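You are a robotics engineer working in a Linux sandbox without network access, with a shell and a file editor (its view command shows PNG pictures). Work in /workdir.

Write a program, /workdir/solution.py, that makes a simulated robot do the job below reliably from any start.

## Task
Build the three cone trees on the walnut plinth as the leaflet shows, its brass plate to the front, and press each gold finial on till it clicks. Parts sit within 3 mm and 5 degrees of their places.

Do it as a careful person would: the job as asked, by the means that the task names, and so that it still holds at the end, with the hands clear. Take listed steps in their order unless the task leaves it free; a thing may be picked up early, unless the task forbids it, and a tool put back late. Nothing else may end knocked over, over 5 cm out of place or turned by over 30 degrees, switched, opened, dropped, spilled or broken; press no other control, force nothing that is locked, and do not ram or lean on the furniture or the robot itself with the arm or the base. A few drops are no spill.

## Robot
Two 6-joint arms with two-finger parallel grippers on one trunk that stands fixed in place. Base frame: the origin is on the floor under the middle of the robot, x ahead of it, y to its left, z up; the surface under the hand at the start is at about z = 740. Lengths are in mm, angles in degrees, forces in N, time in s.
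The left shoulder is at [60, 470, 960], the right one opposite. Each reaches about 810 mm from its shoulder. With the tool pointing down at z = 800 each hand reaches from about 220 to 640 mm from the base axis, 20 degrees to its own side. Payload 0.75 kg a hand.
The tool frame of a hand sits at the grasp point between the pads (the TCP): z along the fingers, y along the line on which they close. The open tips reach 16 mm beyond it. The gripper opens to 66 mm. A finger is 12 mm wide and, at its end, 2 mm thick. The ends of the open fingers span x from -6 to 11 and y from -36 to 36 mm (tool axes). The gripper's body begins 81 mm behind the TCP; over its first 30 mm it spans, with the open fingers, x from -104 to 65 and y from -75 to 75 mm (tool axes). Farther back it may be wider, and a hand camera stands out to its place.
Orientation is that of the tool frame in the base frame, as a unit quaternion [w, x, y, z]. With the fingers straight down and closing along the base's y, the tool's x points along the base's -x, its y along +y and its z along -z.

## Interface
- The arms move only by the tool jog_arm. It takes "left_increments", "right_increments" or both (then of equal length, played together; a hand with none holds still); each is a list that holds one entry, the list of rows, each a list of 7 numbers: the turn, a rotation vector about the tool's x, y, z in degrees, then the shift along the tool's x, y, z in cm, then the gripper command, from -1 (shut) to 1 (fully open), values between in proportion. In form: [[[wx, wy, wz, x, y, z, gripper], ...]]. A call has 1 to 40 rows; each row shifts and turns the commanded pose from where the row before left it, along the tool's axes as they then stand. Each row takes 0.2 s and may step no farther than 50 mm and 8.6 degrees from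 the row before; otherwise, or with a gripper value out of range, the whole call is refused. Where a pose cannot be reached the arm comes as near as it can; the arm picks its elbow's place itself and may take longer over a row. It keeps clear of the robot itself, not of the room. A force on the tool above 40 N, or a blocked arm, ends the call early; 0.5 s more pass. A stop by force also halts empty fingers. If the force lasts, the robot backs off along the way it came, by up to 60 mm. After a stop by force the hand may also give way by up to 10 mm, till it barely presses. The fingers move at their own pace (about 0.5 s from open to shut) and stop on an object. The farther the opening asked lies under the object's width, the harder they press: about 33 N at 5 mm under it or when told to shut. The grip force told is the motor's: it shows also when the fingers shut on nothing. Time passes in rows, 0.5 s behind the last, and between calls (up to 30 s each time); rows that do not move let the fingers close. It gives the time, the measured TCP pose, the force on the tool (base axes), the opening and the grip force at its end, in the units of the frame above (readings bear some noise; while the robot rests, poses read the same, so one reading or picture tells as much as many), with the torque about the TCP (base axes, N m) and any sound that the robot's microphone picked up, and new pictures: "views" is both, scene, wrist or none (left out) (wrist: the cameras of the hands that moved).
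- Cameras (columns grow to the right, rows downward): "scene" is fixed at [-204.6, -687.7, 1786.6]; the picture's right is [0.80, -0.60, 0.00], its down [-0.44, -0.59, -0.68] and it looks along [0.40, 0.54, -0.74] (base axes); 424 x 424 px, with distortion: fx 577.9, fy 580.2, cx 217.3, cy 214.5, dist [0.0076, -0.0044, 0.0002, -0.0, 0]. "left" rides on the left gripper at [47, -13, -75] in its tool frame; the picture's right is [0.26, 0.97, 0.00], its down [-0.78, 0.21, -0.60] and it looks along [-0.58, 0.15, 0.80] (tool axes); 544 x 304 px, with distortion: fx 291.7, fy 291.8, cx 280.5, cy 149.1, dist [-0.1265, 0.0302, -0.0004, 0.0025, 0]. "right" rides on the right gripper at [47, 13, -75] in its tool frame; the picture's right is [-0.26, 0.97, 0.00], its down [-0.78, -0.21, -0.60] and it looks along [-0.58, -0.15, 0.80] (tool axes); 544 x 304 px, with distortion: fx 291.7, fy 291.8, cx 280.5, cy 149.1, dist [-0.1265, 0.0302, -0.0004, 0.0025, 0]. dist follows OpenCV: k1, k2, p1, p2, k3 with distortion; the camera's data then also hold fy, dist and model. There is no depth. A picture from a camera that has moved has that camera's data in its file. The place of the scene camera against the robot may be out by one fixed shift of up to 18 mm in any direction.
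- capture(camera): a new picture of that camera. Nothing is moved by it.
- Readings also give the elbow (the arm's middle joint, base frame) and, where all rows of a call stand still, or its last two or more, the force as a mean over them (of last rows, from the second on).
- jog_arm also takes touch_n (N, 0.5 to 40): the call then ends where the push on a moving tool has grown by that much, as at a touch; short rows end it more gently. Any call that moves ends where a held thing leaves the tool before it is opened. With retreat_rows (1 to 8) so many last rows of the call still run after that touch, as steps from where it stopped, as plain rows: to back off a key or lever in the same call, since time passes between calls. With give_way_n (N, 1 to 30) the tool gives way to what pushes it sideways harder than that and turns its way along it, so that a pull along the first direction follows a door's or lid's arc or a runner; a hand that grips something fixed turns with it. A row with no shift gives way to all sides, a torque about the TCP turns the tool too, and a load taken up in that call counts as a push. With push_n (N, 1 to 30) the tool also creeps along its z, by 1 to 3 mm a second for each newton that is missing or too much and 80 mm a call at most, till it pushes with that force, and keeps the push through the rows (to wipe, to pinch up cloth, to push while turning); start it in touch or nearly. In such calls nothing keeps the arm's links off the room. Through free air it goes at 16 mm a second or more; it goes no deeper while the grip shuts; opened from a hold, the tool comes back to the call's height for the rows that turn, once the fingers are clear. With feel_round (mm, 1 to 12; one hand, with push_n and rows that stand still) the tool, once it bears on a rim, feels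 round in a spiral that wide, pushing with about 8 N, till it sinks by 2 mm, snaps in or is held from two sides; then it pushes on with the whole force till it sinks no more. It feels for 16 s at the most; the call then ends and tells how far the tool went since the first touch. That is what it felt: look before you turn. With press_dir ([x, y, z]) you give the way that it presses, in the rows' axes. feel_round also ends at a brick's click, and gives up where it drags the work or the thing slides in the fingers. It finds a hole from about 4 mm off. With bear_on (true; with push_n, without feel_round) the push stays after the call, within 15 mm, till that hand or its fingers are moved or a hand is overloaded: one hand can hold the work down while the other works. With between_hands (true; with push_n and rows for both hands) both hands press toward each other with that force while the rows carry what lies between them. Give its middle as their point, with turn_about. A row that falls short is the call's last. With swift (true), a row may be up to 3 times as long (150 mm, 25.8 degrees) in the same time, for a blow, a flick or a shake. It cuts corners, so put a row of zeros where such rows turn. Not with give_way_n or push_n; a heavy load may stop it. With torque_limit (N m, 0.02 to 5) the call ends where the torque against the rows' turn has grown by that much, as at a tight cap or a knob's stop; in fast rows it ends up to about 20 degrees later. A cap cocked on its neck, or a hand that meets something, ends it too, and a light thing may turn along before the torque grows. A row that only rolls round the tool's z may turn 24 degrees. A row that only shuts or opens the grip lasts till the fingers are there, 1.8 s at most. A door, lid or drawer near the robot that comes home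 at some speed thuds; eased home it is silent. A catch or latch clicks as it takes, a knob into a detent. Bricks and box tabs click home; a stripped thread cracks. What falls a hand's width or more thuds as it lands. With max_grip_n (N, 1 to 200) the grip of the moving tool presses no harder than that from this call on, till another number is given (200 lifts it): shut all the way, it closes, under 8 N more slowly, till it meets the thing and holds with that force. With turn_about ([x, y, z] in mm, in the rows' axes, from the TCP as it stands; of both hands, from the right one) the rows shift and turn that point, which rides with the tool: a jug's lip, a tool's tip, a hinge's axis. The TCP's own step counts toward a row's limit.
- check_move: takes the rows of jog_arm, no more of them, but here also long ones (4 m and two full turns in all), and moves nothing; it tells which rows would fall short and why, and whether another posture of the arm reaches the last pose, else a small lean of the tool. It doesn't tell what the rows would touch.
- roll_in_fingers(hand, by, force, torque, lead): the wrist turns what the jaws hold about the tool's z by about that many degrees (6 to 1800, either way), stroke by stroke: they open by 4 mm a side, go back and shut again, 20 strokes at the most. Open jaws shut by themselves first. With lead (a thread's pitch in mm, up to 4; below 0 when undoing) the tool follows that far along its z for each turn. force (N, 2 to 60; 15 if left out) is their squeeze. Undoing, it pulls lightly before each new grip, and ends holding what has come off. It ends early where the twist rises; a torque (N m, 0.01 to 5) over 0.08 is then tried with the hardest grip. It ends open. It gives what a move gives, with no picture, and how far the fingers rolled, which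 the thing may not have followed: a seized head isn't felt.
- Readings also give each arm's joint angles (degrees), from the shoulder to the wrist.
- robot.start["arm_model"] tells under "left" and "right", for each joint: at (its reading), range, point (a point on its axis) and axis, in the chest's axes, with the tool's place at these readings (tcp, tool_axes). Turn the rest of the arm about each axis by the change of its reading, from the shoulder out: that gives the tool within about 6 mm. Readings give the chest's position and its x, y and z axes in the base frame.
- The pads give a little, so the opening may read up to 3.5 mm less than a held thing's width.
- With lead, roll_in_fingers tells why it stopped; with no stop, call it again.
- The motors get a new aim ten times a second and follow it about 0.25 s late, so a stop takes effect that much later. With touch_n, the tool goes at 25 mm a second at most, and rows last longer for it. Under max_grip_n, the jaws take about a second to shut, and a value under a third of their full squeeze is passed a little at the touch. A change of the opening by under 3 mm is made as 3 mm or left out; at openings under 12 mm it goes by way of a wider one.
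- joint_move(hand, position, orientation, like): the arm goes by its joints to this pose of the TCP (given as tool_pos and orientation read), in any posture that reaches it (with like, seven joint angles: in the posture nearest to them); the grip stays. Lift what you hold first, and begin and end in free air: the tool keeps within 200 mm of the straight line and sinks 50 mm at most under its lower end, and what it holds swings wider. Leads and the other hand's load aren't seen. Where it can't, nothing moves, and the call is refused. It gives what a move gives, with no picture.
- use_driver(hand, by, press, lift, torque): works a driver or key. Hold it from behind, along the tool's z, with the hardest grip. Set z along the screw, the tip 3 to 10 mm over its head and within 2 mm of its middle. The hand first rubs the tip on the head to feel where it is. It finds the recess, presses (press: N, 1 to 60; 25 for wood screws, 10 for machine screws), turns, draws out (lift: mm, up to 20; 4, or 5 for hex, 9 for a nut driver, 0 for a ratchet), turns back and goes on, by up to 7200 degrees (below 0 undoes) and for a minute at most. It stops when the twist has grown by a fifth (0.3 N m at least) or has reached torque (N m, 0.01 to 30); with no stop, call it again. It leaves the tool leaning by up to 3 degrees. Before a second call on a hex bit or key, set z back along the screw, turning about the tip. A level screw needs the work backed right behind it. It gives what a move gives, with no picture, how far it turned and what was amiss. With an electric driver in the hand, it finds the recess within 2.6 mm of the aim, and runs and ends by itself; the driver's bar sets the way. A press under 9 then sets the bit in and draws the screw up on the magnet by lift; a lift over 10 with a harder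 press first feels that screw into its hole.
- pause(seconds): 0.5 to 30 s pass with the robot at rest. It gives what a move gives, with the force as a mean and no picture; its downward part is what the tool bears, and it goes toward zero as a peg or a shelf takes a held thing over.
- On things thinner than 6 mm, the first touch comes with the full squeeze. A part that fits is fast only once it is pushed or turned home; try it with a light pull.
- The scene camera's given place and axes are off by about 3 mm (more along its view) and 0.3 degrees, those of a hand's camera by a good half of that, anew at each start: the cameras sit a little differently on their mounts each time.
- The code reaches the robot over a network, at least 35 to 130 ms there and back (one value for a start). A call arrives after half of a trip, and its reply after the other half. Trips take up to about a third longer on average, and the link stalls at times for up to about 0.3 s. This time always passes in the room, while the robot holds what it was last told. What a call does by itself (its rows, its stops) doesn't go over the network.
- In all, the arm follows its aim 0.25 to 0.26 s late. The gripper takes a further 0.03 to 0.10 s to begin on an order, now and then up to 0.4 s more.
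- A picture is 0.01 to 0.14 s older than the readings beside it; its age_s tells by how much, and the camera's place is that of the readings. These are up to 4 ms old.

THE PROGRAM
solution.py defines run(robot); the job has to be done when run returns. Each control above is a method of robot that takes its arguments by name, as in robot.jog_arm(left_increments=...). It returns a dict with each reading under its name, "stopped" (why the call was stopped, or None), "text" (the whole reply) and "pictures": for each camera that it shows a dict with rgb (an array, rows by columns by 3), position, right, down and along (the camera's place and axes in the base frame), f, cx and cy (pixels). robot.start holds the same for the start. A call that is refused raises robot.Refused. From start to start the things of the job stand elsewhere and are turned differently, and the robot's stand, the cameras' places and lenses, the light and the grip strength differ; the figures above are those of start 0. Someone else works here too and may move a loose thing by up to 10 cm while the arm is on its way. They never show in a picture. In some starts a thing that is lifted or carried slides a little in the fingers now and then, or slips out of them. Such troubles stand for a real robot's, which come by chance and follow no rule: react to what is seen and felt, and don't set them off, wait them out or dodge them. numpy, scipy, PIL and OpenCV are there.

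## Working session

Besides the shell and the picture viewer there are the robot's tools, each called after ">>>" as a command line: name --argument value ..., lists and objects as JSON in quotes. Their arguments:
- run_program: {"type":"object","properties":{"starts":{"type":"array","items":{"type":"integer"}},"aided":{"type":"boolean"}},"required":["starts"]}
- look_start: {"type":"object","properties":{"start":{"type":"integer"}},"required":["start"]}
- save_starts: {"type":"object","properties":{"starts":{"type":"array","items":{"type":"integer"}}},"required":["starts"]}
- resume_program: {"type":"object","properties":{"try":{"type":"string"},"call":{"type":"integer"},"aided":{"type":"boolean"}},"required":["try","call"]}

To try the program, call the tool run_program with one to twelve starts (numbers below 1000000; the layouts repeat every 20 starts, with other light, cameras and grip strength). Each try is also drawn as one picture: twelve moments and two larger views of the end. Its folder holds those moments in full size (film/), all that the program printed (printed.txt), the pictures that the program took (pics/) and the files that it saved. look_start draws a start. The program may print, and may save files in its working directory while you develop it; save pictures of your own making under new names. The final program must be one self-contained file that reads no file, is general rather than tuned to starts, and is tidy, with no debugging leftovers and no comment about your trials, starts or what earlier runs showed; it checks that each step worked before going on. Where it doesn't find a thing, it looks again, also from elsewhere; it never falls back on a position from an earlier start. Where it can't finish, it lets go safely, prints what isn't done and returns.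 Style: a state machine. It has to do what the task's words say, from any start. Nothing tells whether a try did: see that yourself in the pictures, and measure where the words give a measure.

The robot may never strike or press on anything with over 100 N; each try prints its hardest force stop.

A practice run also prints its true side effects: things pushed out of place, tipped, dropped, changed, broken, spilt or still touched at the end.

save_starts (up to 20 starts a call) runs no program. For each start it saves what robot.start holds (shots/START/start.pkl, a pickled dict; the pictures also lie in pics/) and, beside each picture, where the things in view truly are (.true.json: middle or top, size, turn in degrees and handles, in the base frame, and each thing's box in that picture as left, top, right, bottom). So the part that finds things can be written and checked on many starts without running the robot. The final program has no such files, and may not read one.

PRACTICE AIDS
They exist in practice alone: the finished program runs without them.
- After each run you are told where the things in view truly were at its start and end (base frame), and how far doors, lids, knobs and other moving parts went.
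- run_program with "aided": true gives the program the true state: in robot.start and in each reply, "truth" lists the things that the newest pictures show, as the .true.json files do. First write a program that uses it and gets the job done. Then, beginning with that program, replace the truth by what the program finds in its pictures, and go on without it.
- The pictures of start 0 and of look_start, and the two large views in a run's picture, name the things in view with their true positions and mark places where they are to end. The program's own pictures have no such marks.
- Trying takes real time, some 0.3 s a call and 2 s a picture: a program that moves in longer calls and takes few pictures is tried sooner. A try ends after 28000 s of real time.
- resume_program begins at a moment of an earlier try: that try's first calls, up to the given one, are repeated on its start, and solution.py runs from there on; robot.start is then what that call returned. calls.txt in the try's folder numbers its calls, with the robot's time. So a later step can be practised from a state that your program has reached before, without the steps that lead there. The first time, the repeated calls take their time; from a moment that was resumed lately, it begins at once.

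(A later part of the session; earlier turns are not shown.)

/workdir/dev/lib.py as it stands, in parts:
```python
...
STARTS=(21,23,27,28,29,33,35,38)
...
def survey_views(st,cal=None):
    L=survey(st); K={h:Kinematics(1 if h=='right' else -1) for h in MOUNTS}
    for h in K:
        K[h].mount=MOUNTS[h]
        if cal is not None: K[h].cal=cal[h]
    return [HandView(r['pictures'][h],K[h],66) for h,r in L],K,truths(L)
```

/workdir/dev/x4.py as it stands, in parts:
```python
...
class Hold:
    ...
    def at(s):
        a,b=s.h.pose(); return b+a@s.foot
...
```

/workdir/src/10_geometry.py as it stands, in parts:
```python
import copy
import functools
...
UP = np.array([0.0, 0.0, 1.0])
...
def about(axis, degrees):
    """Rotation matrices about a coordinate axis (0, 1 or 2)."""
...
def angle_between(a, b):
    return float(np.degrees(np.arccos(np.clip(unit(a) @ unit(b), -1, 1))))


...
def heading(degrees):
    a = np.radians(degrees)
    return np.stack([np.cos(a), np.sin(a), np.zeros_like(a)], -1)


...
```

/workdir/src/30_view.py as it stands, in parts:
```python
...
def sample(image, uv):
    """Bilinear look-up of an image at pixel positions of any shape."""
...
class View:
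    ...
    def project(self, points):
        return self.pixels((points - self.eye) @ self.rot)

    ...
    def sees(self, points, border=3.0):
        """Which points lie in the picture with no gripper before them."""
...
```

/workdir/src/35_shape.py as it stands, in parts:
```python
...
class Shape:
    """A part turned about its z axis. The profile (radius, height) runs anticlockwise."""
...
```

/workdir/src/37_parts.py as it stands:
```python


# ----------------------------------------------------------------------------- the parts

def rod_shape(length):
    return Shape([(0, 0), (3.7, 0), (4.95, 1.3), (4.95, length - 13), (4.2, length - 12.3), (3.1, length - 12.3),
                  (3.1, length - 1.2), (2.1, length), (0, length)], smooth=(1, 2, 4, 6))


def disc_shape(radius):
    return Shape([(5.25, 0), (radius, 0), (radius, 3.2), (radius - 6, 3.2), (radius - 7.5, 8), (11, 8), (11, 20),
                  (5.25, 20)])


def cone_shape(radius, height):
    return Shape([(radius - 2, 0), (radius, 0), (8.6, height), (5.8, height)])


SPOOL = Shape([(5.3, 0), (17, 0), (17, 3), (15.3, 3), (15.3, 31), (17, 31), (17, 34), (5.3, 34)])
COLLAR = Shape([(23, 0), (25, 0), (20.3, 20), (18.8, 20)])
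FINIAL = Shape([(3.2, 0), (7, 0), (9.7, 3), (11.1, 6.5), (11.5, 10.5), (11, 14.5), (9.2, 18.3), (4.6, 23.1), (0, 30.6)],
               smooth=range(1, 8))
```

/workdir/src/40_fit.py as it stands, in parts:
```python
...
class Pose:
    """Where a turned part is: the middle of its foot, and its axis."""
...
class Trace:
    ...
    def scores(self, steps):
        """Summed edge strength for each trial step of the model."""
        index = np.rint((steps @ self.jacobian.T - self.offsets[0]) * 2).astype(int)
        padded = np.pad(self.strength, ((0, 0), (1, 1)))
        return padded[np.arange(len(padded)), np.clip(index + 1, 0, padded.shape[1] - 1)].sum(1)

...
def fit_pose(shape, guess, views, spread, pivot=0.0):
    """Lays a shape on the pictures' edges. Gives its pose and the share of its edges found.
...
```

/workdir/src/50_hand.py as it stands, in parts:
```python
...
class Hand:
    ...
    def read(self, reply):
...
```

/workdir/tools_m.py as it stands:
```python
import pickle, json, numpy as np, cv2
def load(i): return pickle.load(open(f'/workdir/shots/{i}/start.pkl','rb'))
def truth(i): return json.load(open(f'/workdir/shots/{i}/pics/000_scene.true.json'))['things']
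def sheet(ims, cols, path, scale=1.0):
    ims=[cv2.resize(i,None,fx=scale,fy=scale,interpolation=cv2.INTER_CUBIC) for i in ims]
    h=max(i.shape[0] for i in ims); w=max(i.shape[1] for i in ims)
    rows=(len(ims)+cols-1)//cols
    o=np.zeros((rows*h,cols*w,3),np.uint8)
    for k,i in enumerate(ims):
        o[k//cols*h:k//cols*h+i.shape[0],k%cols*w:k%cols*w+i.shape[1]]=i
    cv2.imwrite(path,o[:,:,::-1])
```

View /workdir/tmp/a.png

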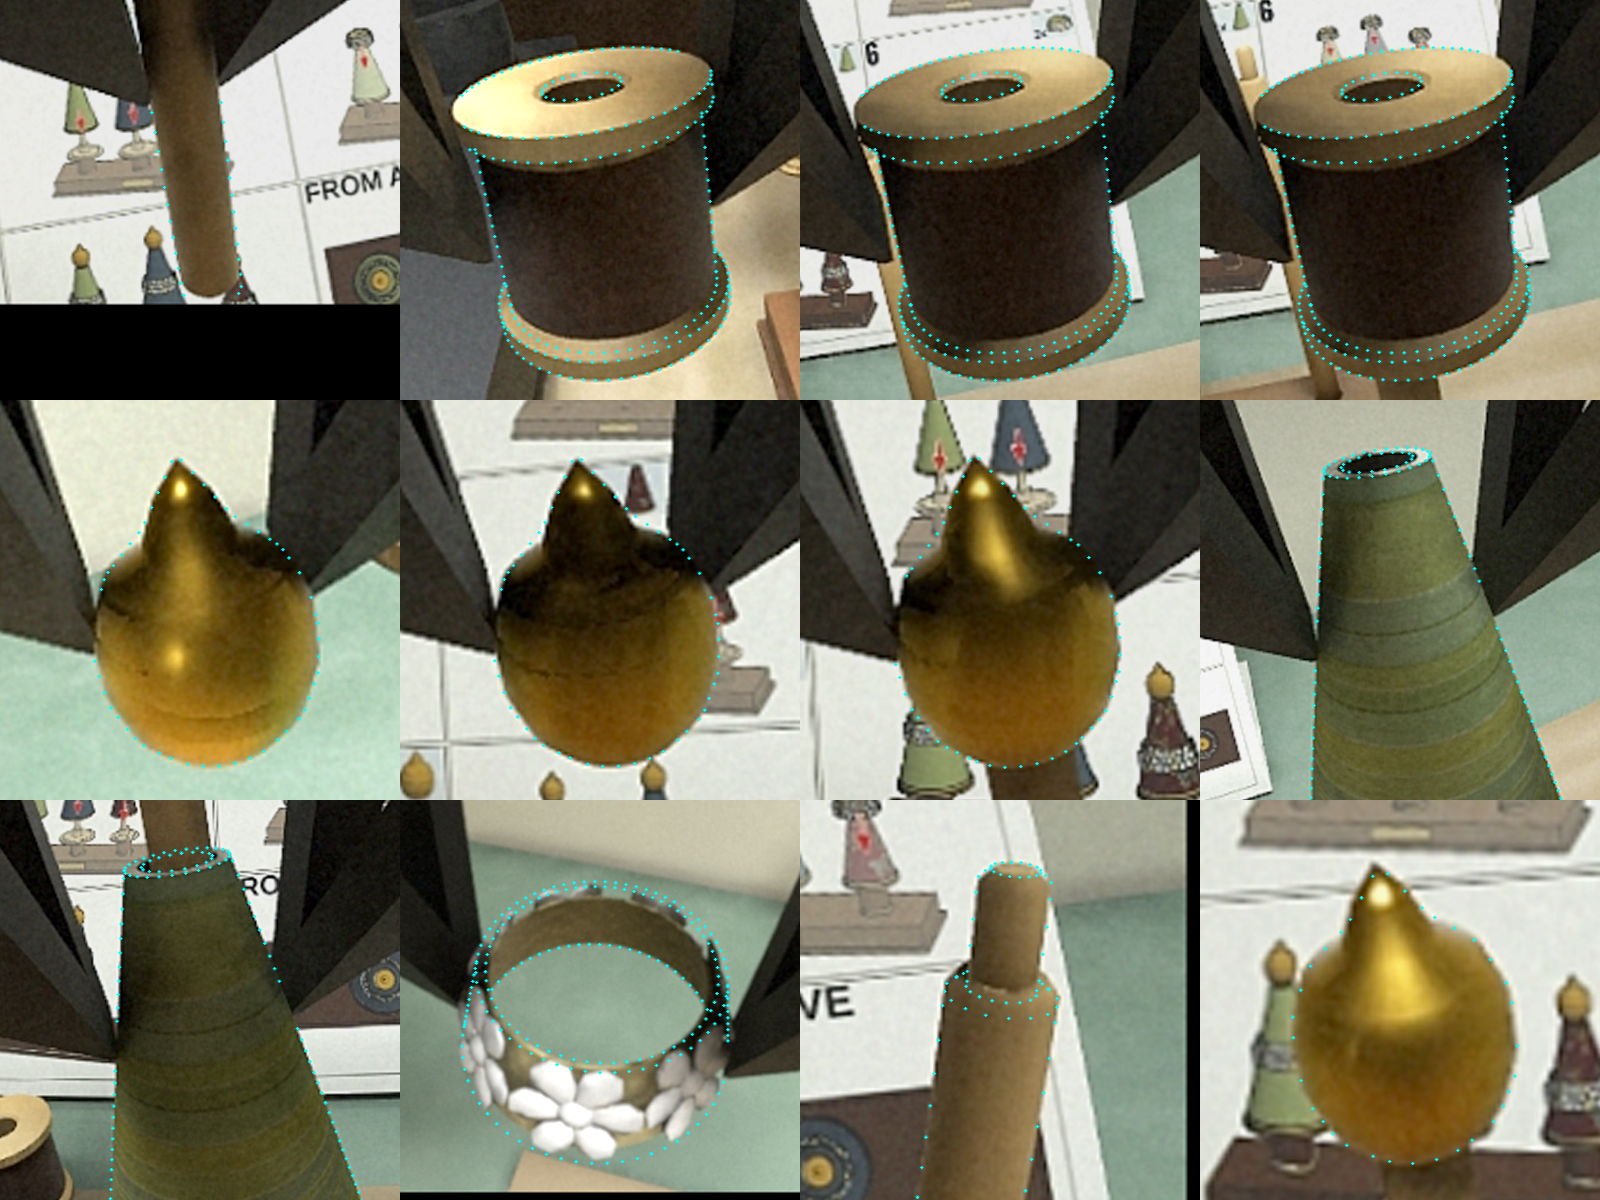

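```bash
cd /workdir && head -12 runs/016_start0/log.txt | cut -c1-260; python3 - <<'E'
import sys; sys.path.insert(0,'/workdir')
from tools_m import truth
import json,glob
seen=set()
for f in sorted(glob.glob('/workdir/shots/*/pics/*.true.json')):
    for t in json.load(open(f))['things']:
        if 'finial' in t['name'] or ('collar' in t['name'] and t['tilt']>0):
            k=(t['name'],tuple(t['size']),t['tilt'],t['centre'][2],tuple(t['foot_top_z']))
            if k not in seen: seen.add(k); print(f.split('/')[3],k)
E
```

```text
shut t 15.0 [ 2.4  1.  10. ] F [-3.7 -3.3  4.5] o 21.0 33.4  
   truth [('gold finial', [436.0, -368.0, 757.0], 90), ('gold finial', [353.0, -379.0, 986.0], 0)]
  peck [-1.  -0.6 -1.3] [-1.5  0.1 -4.2] [ 0.3 -0.9 -5. ] [ 1.7  1.2 -6.3] [-1.  -3.4  1.4]
  push 7 [-0.1  0.1 -7.8] [ 9.8 11.6 -1.8] []
  push 9 [ 0.2 -0.4 -9.1] [ 9.  11.7 -0.3] []
  push 11 [  1.1   0.2 -10.7] [5.3 5.9 8.9] []
  push 13 [  0.5   0.4 -10.6] [-7.3 -8.9  2.4] []
  push 15 [  0.9  -1.  -11.8] [4.1 6.  9.9] ['heard: snap']
  push 17 [  2.7   0.1 -11.7] [-4.8 -4.9  6.8] []
  push 19 [  3.2   1.2 -12. ] [ 4.4  7.  13. ] []
  push 21 [  3.4   1.3 -12. ] [ 0.2 -0.3 12.1] []
  push 23 [  3.7   1.5 -12.1] [ 1.4  2.3 12.5] []
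0 ('gold finial', (23.0, 22.0, 30.0), 90, 757.0, (746.0, 768.0))
0 ('gold finial', (23.0, 22.0, 30.0), 0, 761.0, (746.0, 776.0))
11 ('daisy collar', (53.0, 53.0, 20.0), 12, 755.0, (738.0, 772.0))
7 ('daisy collar', (53.0, 53.0, 20.0), 12, 755.0, (739.0, 772.0))
```

```bash
cd /workdir && cat > src/46_find.py <<'E'


# ----------------------------------------------------------------------------- finding parts

class Plan:
    """Top-down maps of a patch of the table, put together from several pictures."""

    CELL = 2.0

    def __init__(self, views, low, high):
        self.views = views
        xs, ys = (np.arange(a, b, self.CELL) for a, b in zip(low, high))
        self.grid = np.stack(np.meshgrid(xs, ys, [0.0], indexing="ij"), -1)[:, :, 0]
        self.levels = {}

    def level(self, height):
        """Mean edge directions (as doubled angles) and mean colour on a level plane."""
        if height not in self.levels:
            coarse, size = self.grid[::4, ::4] + height * UP, self.grid.shape[1::-1]
            edges, colours, weights = 0.0, 0.0, 0.0
            cells = np.stack(np.meshgrid(np.arange(size[0]), np.arange(size[1])), -1).astype(np.float32) / 4
            for view in self.views:
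                near = np.clip(400 / np.linalg.norm(coarse - view.eye, axis=-1), 0, 1.3) ** 3
                seen = cv2.erode((view.sees(coarse) * near).astype(np.float32), np.ones((3, 3)))
                weight = cv2.remap(seen, cells, None, cv2.INTER_LINEAR)[..., None]
                uv = cv2.remap(view.project(coarse).astype(np.float32), cells, None, cv2.INTER_LINEAR)
                light = cv2.remap(view.light, uv, None, cv2.INTER_LINEAR)
                dx, dy = (cv2.Sobel(light, -1, i, 1 - i, scale=0.125) for i in (0, 1))
                xx, yy, xy = ((a * b).sum(2) for a, b in ((dx, dx), (dy, dy), (dx, dy)))
                floor = (0.12 * cv2.remap(view.level, uv, None, cv2.INTER_LINEAR)) ** 2 + 1e-9
                edges = edges + weight * np.dstack([xx - yy, 2 * xy]) / (xx + yy + floor)[..., None]
                colours = colours + weight * light / (light.sum(2, keepdims=True) + 0.01)
                weights = weights + weight
            self.levels[height] = edges / (weights + 0.5), colours / (weights + 1e-6)
        return self.levels[height]

    def rings(self, rings):
        """How well level circles (radius, height) about each cell lie on edges."""
        total = 0.0
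        for radius, height in rings:
            span = self.CELL * np.arange(-int(radius / self.CELL) - 3, int(radius / self.CELL) + 4)
            x, y = np.meshgrid(span, span, indexing="ij")
            band = np.exp(-0.5 * ((np.hypot(x, y) - radius) / 1.3) ** 2)
            edges, twice = self.level(height)[0], 2 * np.arctan2(y, x)
            for k, wave in enumerate((np.cos(twice), np.sin(twice))):
                total = total + cv2.filter2D(edges[..., k], -1, band * wave / band.sum())
        return total / len(rings)

    def peaks(self, scores, count, apart=10.0):
        size = 2 * int(apart / self.CELL) + 1
        tops = scores >= cv2.dilate(scores, np.ones((size, size)))
        order = np.argsort(-scores[tops])[:count]
        return self.grid[tops][order], scores[tops][order]
E
cat > dev/t7.py <<'E'
exec(open('/workdir/dev/lib.py').read())
CALS=pickle.load(open('/workdir/tmp/cals.pkl','rb'))
RINGS={'spool':[(17,780),(5.3,780)],'small disc':[(29.5,749),(11,766),(5.3,766)],'medium disc':[(34.5,749),(11,766),(5.3,766)],'large disc':[(39.5,749),(11,766),(5.3,766)],
 'brocade':[(27.5,749),(8.6,826),(5.8,826)],'striped':[(32.5,749),(8.6,846),(5.8,846)],'paisley':[(37.5,749),(8.6,866),(5.8,866)],'collar':[(19,766),(25,749)],'finial':[(11.8,757)],'rod':[(5,826),(5,846),(5,866)]}
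for st in STARTS:
    V,K,T=survey_views(st,CALS[st]); g=CALS[st]['gauge']; t0=time.time(); M=Plan(V,(180,-640),(760,640)); o=[]
    for n,rings in RINGS.items():
        S=M.rings(rings); P,s=M.peaks(S,8); tt=[np.array(t['centre'][:2])+g[:2]+g[2]*np.array([-t['centre'][1],t['centre'][0]-400]) for t in T if n in t['name']]
        ok=[any(np.linalg.norm(p[:2]-c)<9 for c in tt) for p in P]; k=5 if len(tt)>1 else 3
        o.append(n[:7]+':'+' '.join(('*' if a else '')+'%d'%(100*b) for a,b in zip(ok[:k],s)))
    print(st,'%.1f'%(time.time()-t0),' | '.join(o))
    if st==27:
        c=M.level(757)[1]; e=np.linalg.norm(M.level(749)[0],axis=2)
        sheet([np.clip((c-.333)*900+128,0,255).astype('u1')[::-1,::-1],np.dstack([np.clip(e*400,0,255).astype('u1')[::-1,::-1]]*3)],1,'/workdir/tmp/a.png',2)
E
python3 dev/t7.py
```

```text
21 4.7 spool:*85 *83 *79 33 25 | small d:*67 51 48 | medium :*62 49 48 | large d:*64 42 42 | brocade:*68 25 23 | striped:*57 28 24 | paisley:*66 30 23 | collar:*46 *43 *41 41 38 | finial:*54 53 *50 42 42 | rod:29 27 20 17 17
23 4.6 spool:*88 *83 *75 24 23 | small d:*63 50 39 | medium :*62 43 43 | large d:*56 44 38 | brocade:*65 29 23 | striped:*65 33 24 | paisley:*64 25 23 | collar:*45 *45 *41 41 37 | finial:54 *53 50 | rod:30 26 24 22 19
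27 4.6 spool:*85 *55 *52 29 28 | small d:*60 48 43 | medium :*60 44 44 | large d:*58 43 38 | brocade:*68 29 23 | striped:*68 28 27 | paisley:*68 28 27 | collar:*43 41 *38 *37 36 | finial:*58 *54 *54 45 40 | rod:35 30 30 24 18
28 4.9 spool:*87 *82 *81 35 34 | small d:*65 49 48 | medium :*62 48 47 | large d:*63 45 41 | brocade:*66 25 23 | striped:*66 31 25 | paisley:*65 30 26 | collar:*44 *43 43 *41 40 | finial:61 *52 51 | rod:27 25 22 21 16
29 4.7 spool:*84 *84 *83 36 32 | small d:*61 47 44 | medium :*60 47 44 | large d:*60 42 37 | brocade:*68 30 25 | striped:*69 28 25 | paisley:*64 26 26 | collar:*43 *42 40 37 *37 | finial:58 *57 52 | rod:33 27 26 25 23
33 4.8 spool:*86 *84 *83 38 33 | small d:*59 48 46 | medium :*61 47 42 | large d:*61 44 36 | brocade:*66 29 27 | striped:*65 32 28 | paisley:*68 33 28 | collar:*43 *41 *41 40 38 | finial:62 59 *53 | rod:36 27 26 23 21
35 4.7 spool:*86 *86 *85 31 28 | small d:*64 50 49 | medium :*60 50 47 | large d:*65 43 41 | brocade:*72 28 22 | striped:*69 31 31 | paisley:*67 28 27 | collar:*44 43 *43 *42 40 | finial:61 *52 *50 43 43 | rod:37 28 26 20 17
38 4.8 spool:*86 *83 *81 37 36 | small d:*69 55 51 | medium :*66 52 50 | large d:*66 45 42 | brocade:*70 28 23 | striped:*60 31 24 | paisley:*65 28 23 | collar:45 45 *45 *44 *41 | finial:*58 56 51 | rod:29 26 23 20 16
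```

View /workdir/tmp/a.png

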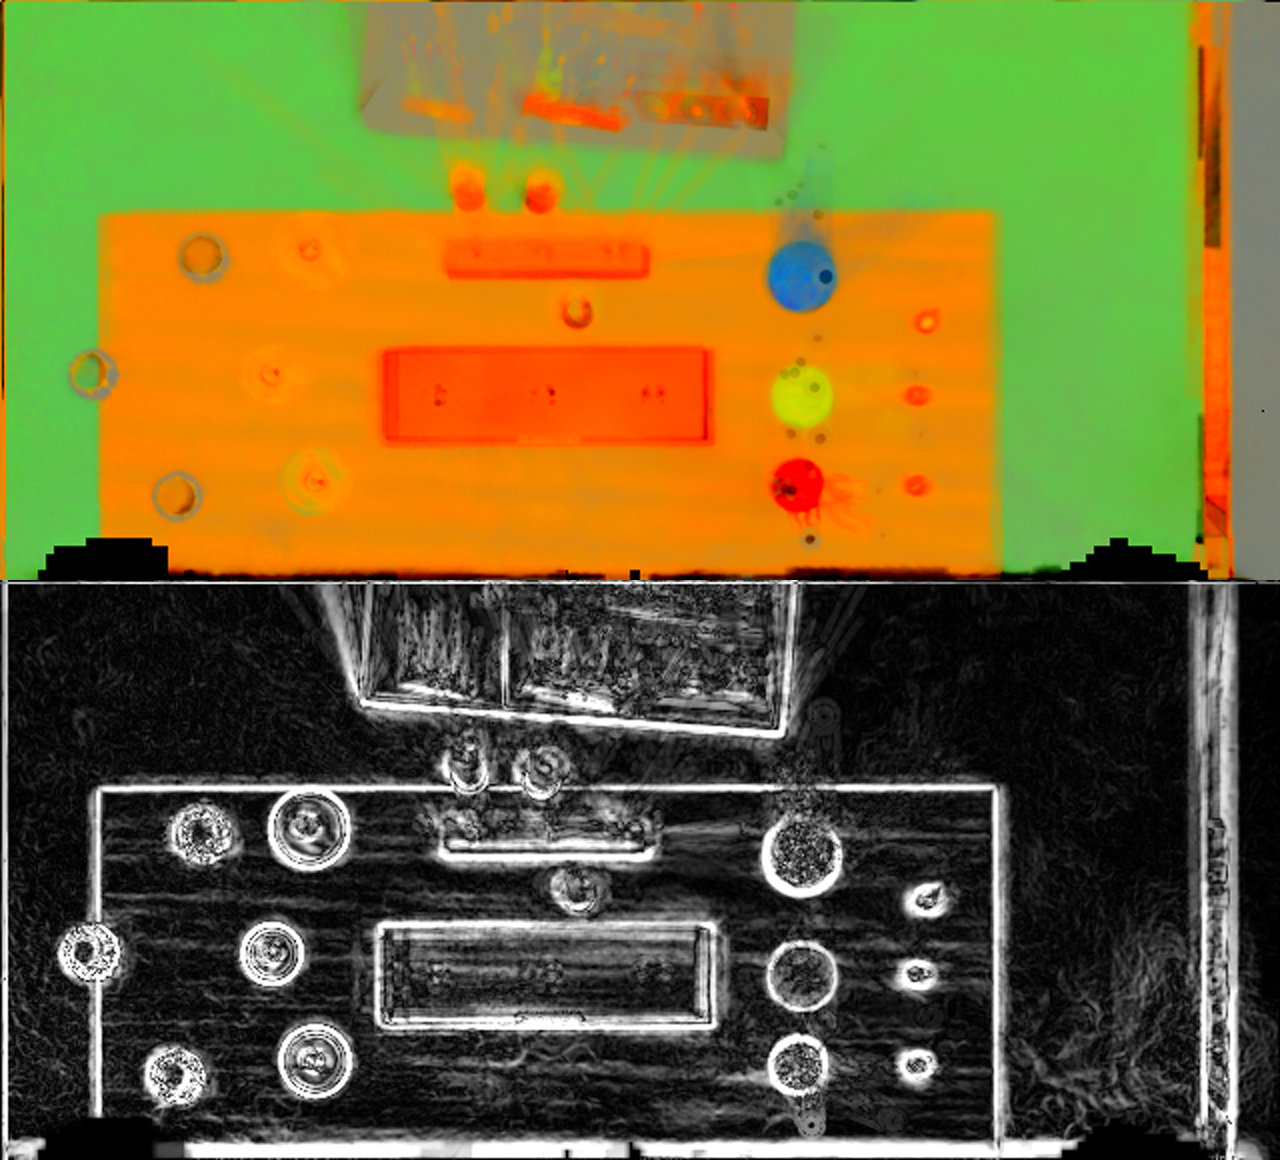

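```bash
cd /workdir && cat >> src/37_parts.py <<'E'


@dataclasses.dataclass(eq=False)
class Kind:
    """What a part looks like, how it is held and how high above the plinth its foot belongs."""

    name: str
    role: str
    shape: Shape
    rings: tuple
    seat: float
    grip: float
    depth: float
    width: float
    opening: float
    force: float


def rod(name, length):
    return Kind(name, "rod", rod_shape(length), ((5, 80), (5, 100), (5, 120)), -22.0, 45, 4, 9.9, 30, 200)


def disc(name, radius):
    return Kind(name, "disc", disc_shape(radius), ((radius, 3), (11, 20), (5.3, 20)), 34.0, 17.5, 9, 22, 42, 200)


def cone(name, radius, height):
    rings = ((radius, 3), (8.6, height), (5.8, height))
    return Kind(name, "cone", cone_shape(radius, height), rings, 37.2, height - 22, 8, 31, 52, 12)


def collar(cone_height):
    return Kind("collar", "collar", COLLAR, ((19, 20), (25, 3)), cone_height - 24.0, 11, 9, 51, 66, 12)


def finial(cone_height):
    return Kind("finial", "finial", FINIAL, ((11.8, 11),), cone_height + 37.5, 11, 10, 22.5, 44, 200)


SPOOL_KIND = Kind("spool", "spool", SPOOL, ((17, 34), (5.3, 34)), 0.0, 30, 4, 34, 54, 200)
# The leaflet: its steps in order, each with the trees from the robot's right to its left.
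LEAFLET = [
    [rod("short rod", 151.5), rod("long rod", 191.5), rod("medium rod", 171.5)],
    [SPOOL_KIND] * 3,
    [disc("small disc", 29.5), disc("large disc", 39.5), disc("medium disc", 34.5)],
    [cone("brocade cone", 27.5, 80), cone("paisley cone", 37.5, 120), cone("striped cone", 32.5, 100)],
    [collar(80), collar(120), collar(100)],
    [finial(80), finial(120), finial(100)],
]


class Part:
    def __init__(self, kind, pose):
        self.kind, self.pose = kind, pose

    def middle(self):
        return self.pose.at(self.kind.shape.height / 2)
E
sed -i 's/^import copy$/import copy\nimport dataclasses/' src/10_geometry.py
cat >> src/46_find.py <<'E'

    def blueness(self, spot, radius, height):
        """Share of blue on a level circle, against that of the whole patch; gold has little, white much."""
        blue = self.level(height)[1][..., 2].astype(np.float32)
        cells = (spot + radius * RING - self.grid[0, 0])[:, 1::-1] / self.CELL
        return np.mean(sample(blue, cells)) / np.median(sample(blue, cells.mean(0) + 20 * RING[:, :2]))


BOARD_TOP = 746.0
STANDING = (2.0, 2.0, 0.3, 0.3, 0.3, 0.0)
TILTED = (3.0, 3.0, 3.0, 7.0, 7.0, 0.0)
LYING = (2.0, 2.0, 0.5, 1.0, 1.0, 12.0)
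LEAST_SUPPORT = {"rod": 0.4, "spool": 0.35, "disc": 0.35, "cone": 0.4, "collar": 0.3, "finial": 0.35}


def resting_pose(kind, spot, views):
    """The way that a part rests at a spot, and how well the pictures bear it out."""
    shape = kind.shape
    pivot = shape.height / 2 if kind.role != "finial" else kind.grip
    standing = Pose(spot * [1, 1, 0] + BOARD_TOP * UP)
    fits = [fit_pose(shape, standing, views, STANDING, pivot)]
    if kind.role == "finial":
        middle = standing.at(shape.radius)
        others = [(Pose(middle - pivot * axis, axis), LYING) for axis in heading(np.arange(0, 360, 45.0))]
    else:
        others = [(Pose(standing.at(-2 * (kind.role != "rod"))), TILTED)]
    for guess, spread in others:
        pose, support = fit_pose(shape, guess, views, spread, pivot)
        fits.append((pose, support - 0.02))
    return max(fits, key=lambda fit: fit[1])
E
cat > dev/t8.py <<'E'
exec(open('/workdir/dev/lib.py').read())
CALS=pickle.load(open('/workdir/tmp/cals.pkl','rb'))
for st in STARTS:
    V,K,T=survey_views(st,CALS[st]); g=CALS[st]['gauge']; t0=time.time(); M=Plan(V,(180,-640),(760,640)); taken=[]; print(st)
    for kinds in [[k] for k in LEAFLET[3]]+[LEAFLET[1]]+[[k] for k in LEAFLET[2]]+[LEAFLET[4],LEAFLET[5],LEAFLET[0]]:
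        k=kinds[0]; S=M.rings([(r,746+z) for r,z in k.rings]); o=[]
        for c,r in taken: S[np.linalg.norm(M.grid[...,:2]-c[:2],axis=-1)<r+k.shape.radius-4]=0
        P,s=M.peaks(S,len(kinds)+1)
        for i,(p,b) in enumerate(zip(P,s)):
            near=sorted(V,key=lambda v:np.linalg.norm(v.eye-p-760*UP)+1e3*(not v.sees(p+760*UP)))[:6]
            pose,sup=resting_pose(k,p,near); ex=''
            if k.role=='rod': ex=str([round(100*resting_pose(kk,p,near)[1]) for kk in kinds])+str(p[:2])
            if k.role=='finial': ex='b%.2f'%M.blueness(p,7,757)
            if k.role=='collar': ex='b%.2f'%M.blueness(p,23,766)
            o.append('%d/%d t%d %s'%(100*b,100*sup,angle_between(pose.axis,UP),ex))
            if i<len(kinds): taken.append((p,k.shape.radius))
        if k.role in('collar','finial','rod','spool') or st==21: print('   ',k.name[:9],' | '.join(o))
E
python3 dev/t8.py
```

```text
21
    brocade c 68/72 t0  | 25/33 t0 
    paisley c 66/85 t0  | 30/13 t0 
    striped c 57/70 t0  | 22/9 t7 
    spool 85/68 t0  | 83/61 t0  | 79/64 t0  | 33/19 t0 
    small dis 67/65 t0  | 51/31 t0 
    large dis 64/58 t0  | 42/32 t0 
    medium di 62/63 t0  | 35/10 t5 
    collar 46/48 t0 b1.22 | 43/51 t0 b1.15 | 41/49 t0 b1.18 | 27/27 t11 b0.69
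    finial 54/55 t89 b0.15 | 53/66 t0 b0.04 | 50/64 t89 b0.14 | 24/30 t89 b0.64
    short rod 17/7 t6 [8, 4, 5][ 486. -490.] | 17/5 t0 [5, 4, 5][ 436. -488.] | 17/7 t11 [7, 3, 5][ 222. -438.] | 17/17 t0 [18, 21, 18][180. -54.]
23
    spool 88/60 t6  | 83/60 t0  | 75/59 t0  | 24/12 t0 
    collar 45/42 t0 b1.28 | 45/40 t6 b1.32 | 41/42 t3 b1.32 | 24/28 t9 b0.73
    finial 54/54 t0 b0.08 | 53/56 t0 b0.06 | 50/52 t0 b0.23 | 21/16 t90 b0.75
    short rod 19/12 t0 [12, 14, 14][626. -48.] | 18/4 t0 [4, 5, 5][220. 440.] | 15/8 t3 [8, 11, 12][ 568. -106.] | 15/13 t0 [13, 13, 11][680. 114.]
27
    spool 85/66 t0  | 55/57 t14  | 52/52 t9  | 29/35 t0 
    collar 43/50 t0 b1.33 | 38/47 t0 b1.21 | 37/52 t9 b0.99 | 23/20 t0 b0.84
    finial 58/68 t0 b0.05 | 54/62 t0 b0.06 | 54/56 t0 b0.17 | 26/59 t90 b1.24
    short rod 24/2 t0 [2, 2, 2][252. 264.] | 18/5 t6 [6, 6, 5][262. 288.] | 18/5 t0 [5, 5, 6][286. 380.] | 16/16 t3 [17, 16, 17][ 352. -284.]
28
    spool 87/57 t0  | 82/59 t4  | 81/59 t6  | 35/17 t14 
    collar 44/44 t0 b1.28 | 43/44 t3 b1.34 | 41/43 t11 b0.99 | 22/18 t11 b0.82
    finial 61/63 t0 b0.06 | 52/55 t0 b0.10 | 51/56 t89 b0.23 | 23/19 t89 b0.69
    short rod 21/9 t8 [10, 7, 7][ 338. -354.] | 16/2 t0 [2, 2, 2][242. 638.] | 15/17 t16 [18, 12, 15][592.  14.] | 13/7 t0 [8, 10, 9][ 678. -112.]
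29
    spool 84/65 t0  | 84/61 t0  | 83/61 t0  | 36/16 t8 
    collar 43/44 t0 b1.32 | 42/45 t6 b1.34 | 37/44 t0 b0.96 | 27/24 t14 b0.78
    finial 58/69 t0 b0.05 | 57/70 t0 b0.06 | 52/70 t0 b0.13 | 24/32 t89 b0.61
    short rod 22/17 t0 [17, 17, 17][200. 106.] | 20/2 t0 [3, 3, 3][260. 280.] | 18/12 t0 [12, 10, 12][316. 246.] | 17/15 t0 [16, 17, 16][200.  86.]
33
    spool 86/61 t5  | 84/59 t3  | 83/61 t0  | 38/13 t10 
    collar 43/45 t0 b1.30 | 41/43 t0 b1.32 | 41/46 t4 b1.25 | 25/23 t15 b0.81
    finial 62/72 t0 b0.05 | 59/57 t0 b0.07 | 53/56 t0 b0.18 | 24/26 t89 b0.80
    short rod 20/3 t0 [3, 4, 3][222. 238.] | 16/9 t0 [10, 10, 10][ 628. -170.] | 16/1 t0 [1, 1, 1][258. 638.] | 15/13 t1 [13, 12, 12][ 344. -320.]
35
    spool 86/66 t0  | 86/62 t5  | 85/65 t0  | 31/13 t7 
    collar 44/49 t4 b1.32 | 43/48 t0 b1.29 | 42/49 t0 b1.28 | 28/25 t10 b0.75
    finial 61/68 t0 b0.03 | 52/59 t0 b0.04 | 50/55 t0 b0.05 | 25/23 t89 b0.58
    short rod 16/11 t0 [12, 13, 13][ 196. -144.] | 16/10 t1 [11, 10, 8][212. 480.] | 15/2 t5 [2, 3, 4][256. 242.] | 15/1 t0 [1, 2, 1][266. 628.]
38
    spool 86/63 t0  | 83/63 t0  | 81/62 t0  | 37/15 t9 
    collar 45/53 t0 b1.24 | 44/53 t0 b1.29 | 41/46 t6 b1.28 | 27/26 t11 b0.69
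    finial 58/61 t0 b0.06 | 56/63 t0 b0.07 | 51/65 t0 b0.05 | 25/32 t90 b0.61
    short rod 16/5 t0 [5, 5, 10][ 300. -494.] | 15/15 t6 [15, 15, 12][186.  66.] | 14/13 t6 [14, 10, 10][ 186. -590.] | 14/10 t0 [11, 12, 11][554. -94.]
```

```bash
cd /workdir && python3 - <<'E'
s=open('src/46_find.py').read()
a=s.index('    def rings(self'); b=s.index('    def peaks(')
s=s[:a]+'''    def match(self, corners, height):
        """How well a closed, level outline about each cell lies on edges."""
        reach = int(np.abs(corners).max() / self.CELL) + 4
        kernel, total = np.zeros((2 * reach + 1, 2 * reach + 1, 2)), 0.0
        for a, b in zip(corners, np.roll(corners, -1, 0)):
            length, twice = np.linalg.norm(b - a), 2 * np.arctan2(*(b - a)[1::-1])
            count = int(2 * length) + 1
            cells = np.rint((a + np.outer((np.arange(count) + 0.5) / count, b - a)) / self.CELL).astype(int) + reach
            np.add.at(kernel, (cells[:, 0], cells[:, 1]), -length / count * np.array([np.cos(twice), np.sin(twice)]))
            total += length
        kernel, edges = cv2.GaussianBlur(kernel, (0, 0), 0.5) / total, self.level(height)[0]
        return sum(cv2.filter2D(edges[..., k], -1, kernel[..., k], borderType=cv2.BORDER_CONSTANT) for k in (0, 1))

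    def best_turn(self, corners, height, angles):
        """For each cell the best match of an outline turned by one of the angles, and that angle."""
        scores = np.array([self.match(corners @ about(2, angle).T, height) for angle in angles])
        return scores.max(0), np.asarray(angles)[scores.argmax(0)]

'''+s[b:]
s=s.replace('''        return self.grid[tops][order], scores[tops][order]
''','''        return [tuple(cell) for cell in np.argwhere(tops)[order]]
''')
s=s.replace('''BOARD_TOP = 746.0
''','''def rectangle(depth, width):
    return np.array([[-1, -1, 0], [1, -1, 0], [1, 1, 0], [-1, 1, 0]]) * [depth / 2, width / 2, 0]


TABLE_TOP = 738.0
BOARD_TOP = 746.0
''')
open('src/46_find.py','w').write(s)
s=open('src/37_parts.py').read()
s=s.replace("SPOOL = Shape([(5.3, 0), (17, 0), (17, 3), (15.3, 3), (15.3, 31), (17, 31), (17, 34), (5.3, 34)])","SPOOL = Shape([(5.3, 0.5), (17, 0), (17, 3), (15.3, 4.4), (15.3, 29.6), (17, 31), (17, 34), (5.3, 33.5)])")
open('src/37_parts.py','w').write(s)
E
cat > dev/t9.py <<'E'
exec(open('/workdir/dev/lib.py').read())
CALS=pickle.load(open('/workdir/tmp/cals.pkl','rb')); ims=[]
for st in STARTS:
    V,K,T=survey_views(st,CALS[st]); g=CALS[st]['gauge']; t0=time.time(); M=Plan(V,(180,-640),(760,640)); H=CALS[st]['holes']
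    S,A=M.best_turn(rectangle(30,200),771,np.arange(-20,20.1,1)); c=M.peaks(S,3,30); rack=M.grid[c[0]]; ax=about(2,A[c[0]])[:,1]
    print(st,'plinth',H[1][:2],'rack',[(int(100*S[k]),*M.grid[k][:2].astype(int).tolist(),int(A[k])) for k in c],'%.1f'%(time.time()-t0))
    o=[]
    for d in (-70,0,70):
        p=rack+d*ax; near=sorted(V,key=lambda v:np.linalg.norm(v.eye-p-850*UP)+1e3*(not v.sees(p+880*UP)))[:8]
        o.append([fit_pose(k.shape,Pose(p+746*UP),near,(2,2,.2,.7,.7,0),0) for k in LEAFLET[0]])
    print('     ',[[round(100*s) for _,s in r] for r in o],[ (max(r,key=lambda f:f[1])[0].foot[:2]-rack[:2]).round(1).tolist() for r in o])
    S,A=M.best_turn(rectangle(0,420),738,np.arange(-25,25.1,1)); S[M.grid[...,0]<rack[0]+75]=0; S[abs(M.grid[...,1]-rack[1])>200]=0; c=M.peaks(S,3,10)
    print('      leaflet',[(int(100*S[k]),*M.grid[k][:2].astype(int).tolist(),int(A[k])) for k in c])
    R=about(2,A[c[0]]); f=M.grid[c[0]]+738*UP
    if st in (21,27,29):
      for v in (V[9],V[20],V[18]):
        im=v.rgb.copy()
        for lean,col in ((10,(255,0,0)),(20,(0,0,255)),(30,(255,0,255))):
            for s in (-1,1):
                for p in v.project(f+(np.outer(np.arange(0,301,15.),about(1,lean)@UP)+[0,210*s,0])@R.T): cv2.circle(im,(int(p[0]),int(p[1])),1,col,-1)
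        ims.append(im)
sheet(ims,3,'/workdir/tmp/a.png')
E
python3 dev/t9.py
```

```text
21 plinth [ 412.84 -109.28] rack [(65, 548, -108, 1), (52, 442, -48, 0), (50, 444, -170, 0)] 1.3
      [[39, 39, 49], [42, 28, 30], [41, 52, 48]] [[1.0, -70.0], [0.1, 0.1], [-0.8, 70.3]]
      leaflet [(58, 676, -92, -3), (37, 756, 92, 0), (35, 756, 2, 0)]
23 plinth [460.1   -9.79] rack [(63, 594, -10, 0), (56, 490, -68, 0), (52, 492, 50, 0)] 1.3
      [[34, 35, 44], [35, 33, 34], [37, 49, 40]] [[1.2, -69.1], [1.6, 0.6], [1.0, 70.7]]
      leaflet [(59, 730, -48, -3), (56, 732, -18, -3), (54, 728, -82, -3)]
27 plinth [362.85  91.69] rack [(59, 498, 92, 0), (47, 392, 32, 0), (45, 392, 152, 0)] 1.4
      [[40, 40, 51], [40, 30, 30], [32, 46, 35]] [[0.0, -70.3], [0.1, -0.3], [-0.6, 70.0]]
      leaflet [(58, 628, 70, -5), (45, 756, 282, 0), (45, 756, 258, 0)]
28 plinth [353.52 -14.41] rack [(61, 488, -16, -1), (46, 382, -74, 0), (46, 384, 44, -1)] 1.4
      [[34, 37, 45], [37, 26, 30], [38, 48, 41]] [[0.1, -69.4], [1.1, 0.3], [1.1, 70.7]]
      leaflet [(60, 614, 38, -2), (39, 756, 2, 0), (39, 756, 46, 0)]
29 plinth [405.49  92.07] rack [(62, 540, 92, 0), (53, 436, 32, 0), (49, 436, 152, 0)] 1.4
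      [[39, 46, 48], [44, 37, 37], [38, 49, 42]] [[0.8, -69.5], [0.6, 0.6], [0.7, 70.9]]
      leaflet [(56, 642, 2, 3), (53, 644, -38, 3), (44, 756, 4, 0)]
33 plinth [352.45  40.1 ] rack [(64, 488, 40, 0), (48, 382, -20, 0), (43, 382, 100, 0)] 1.4
      [[42, 45, 53], [41, 29, 31], [38, 51, 41]] [[-0.6, -69.9], [-0.4, -0.0], [-0.3, 70.0]]
      leaflet [(58, 600, -18, -4), (47, 594, -98, -4), (42, 756, -14, 0)]
35 plinth [400.95  41.73] rack [(65, 534, 42, 0), (53, 430, -18, 0), (50, 432, 102, 0)] 1.6
      [[38, 45, 48], [43, 34, 36], [39, 51, 42]] [[2.0, -70.0], [2.1, -0.0], [1.8, 70.3]]
      leaflet [(61, 652, 84, -5), (56, 656, 130, -6), (41, 756, 76, 0)]
38 plinth [ 404.62 -113.94] rack [(65, 538, -114, 0), (52, 434, -176, 0), (52, 436, -54, -1)] 1.5
      [[36, 36, 45], [41, 26, 27], [37, 49, 45]] [[1.8, -70.5], [2.5, -0.3], [2.1, 69.9]]
      leaflet [(63, 640, -152, 5), (44, 622, 24, 6), (44, 624, 2, 6)]
```

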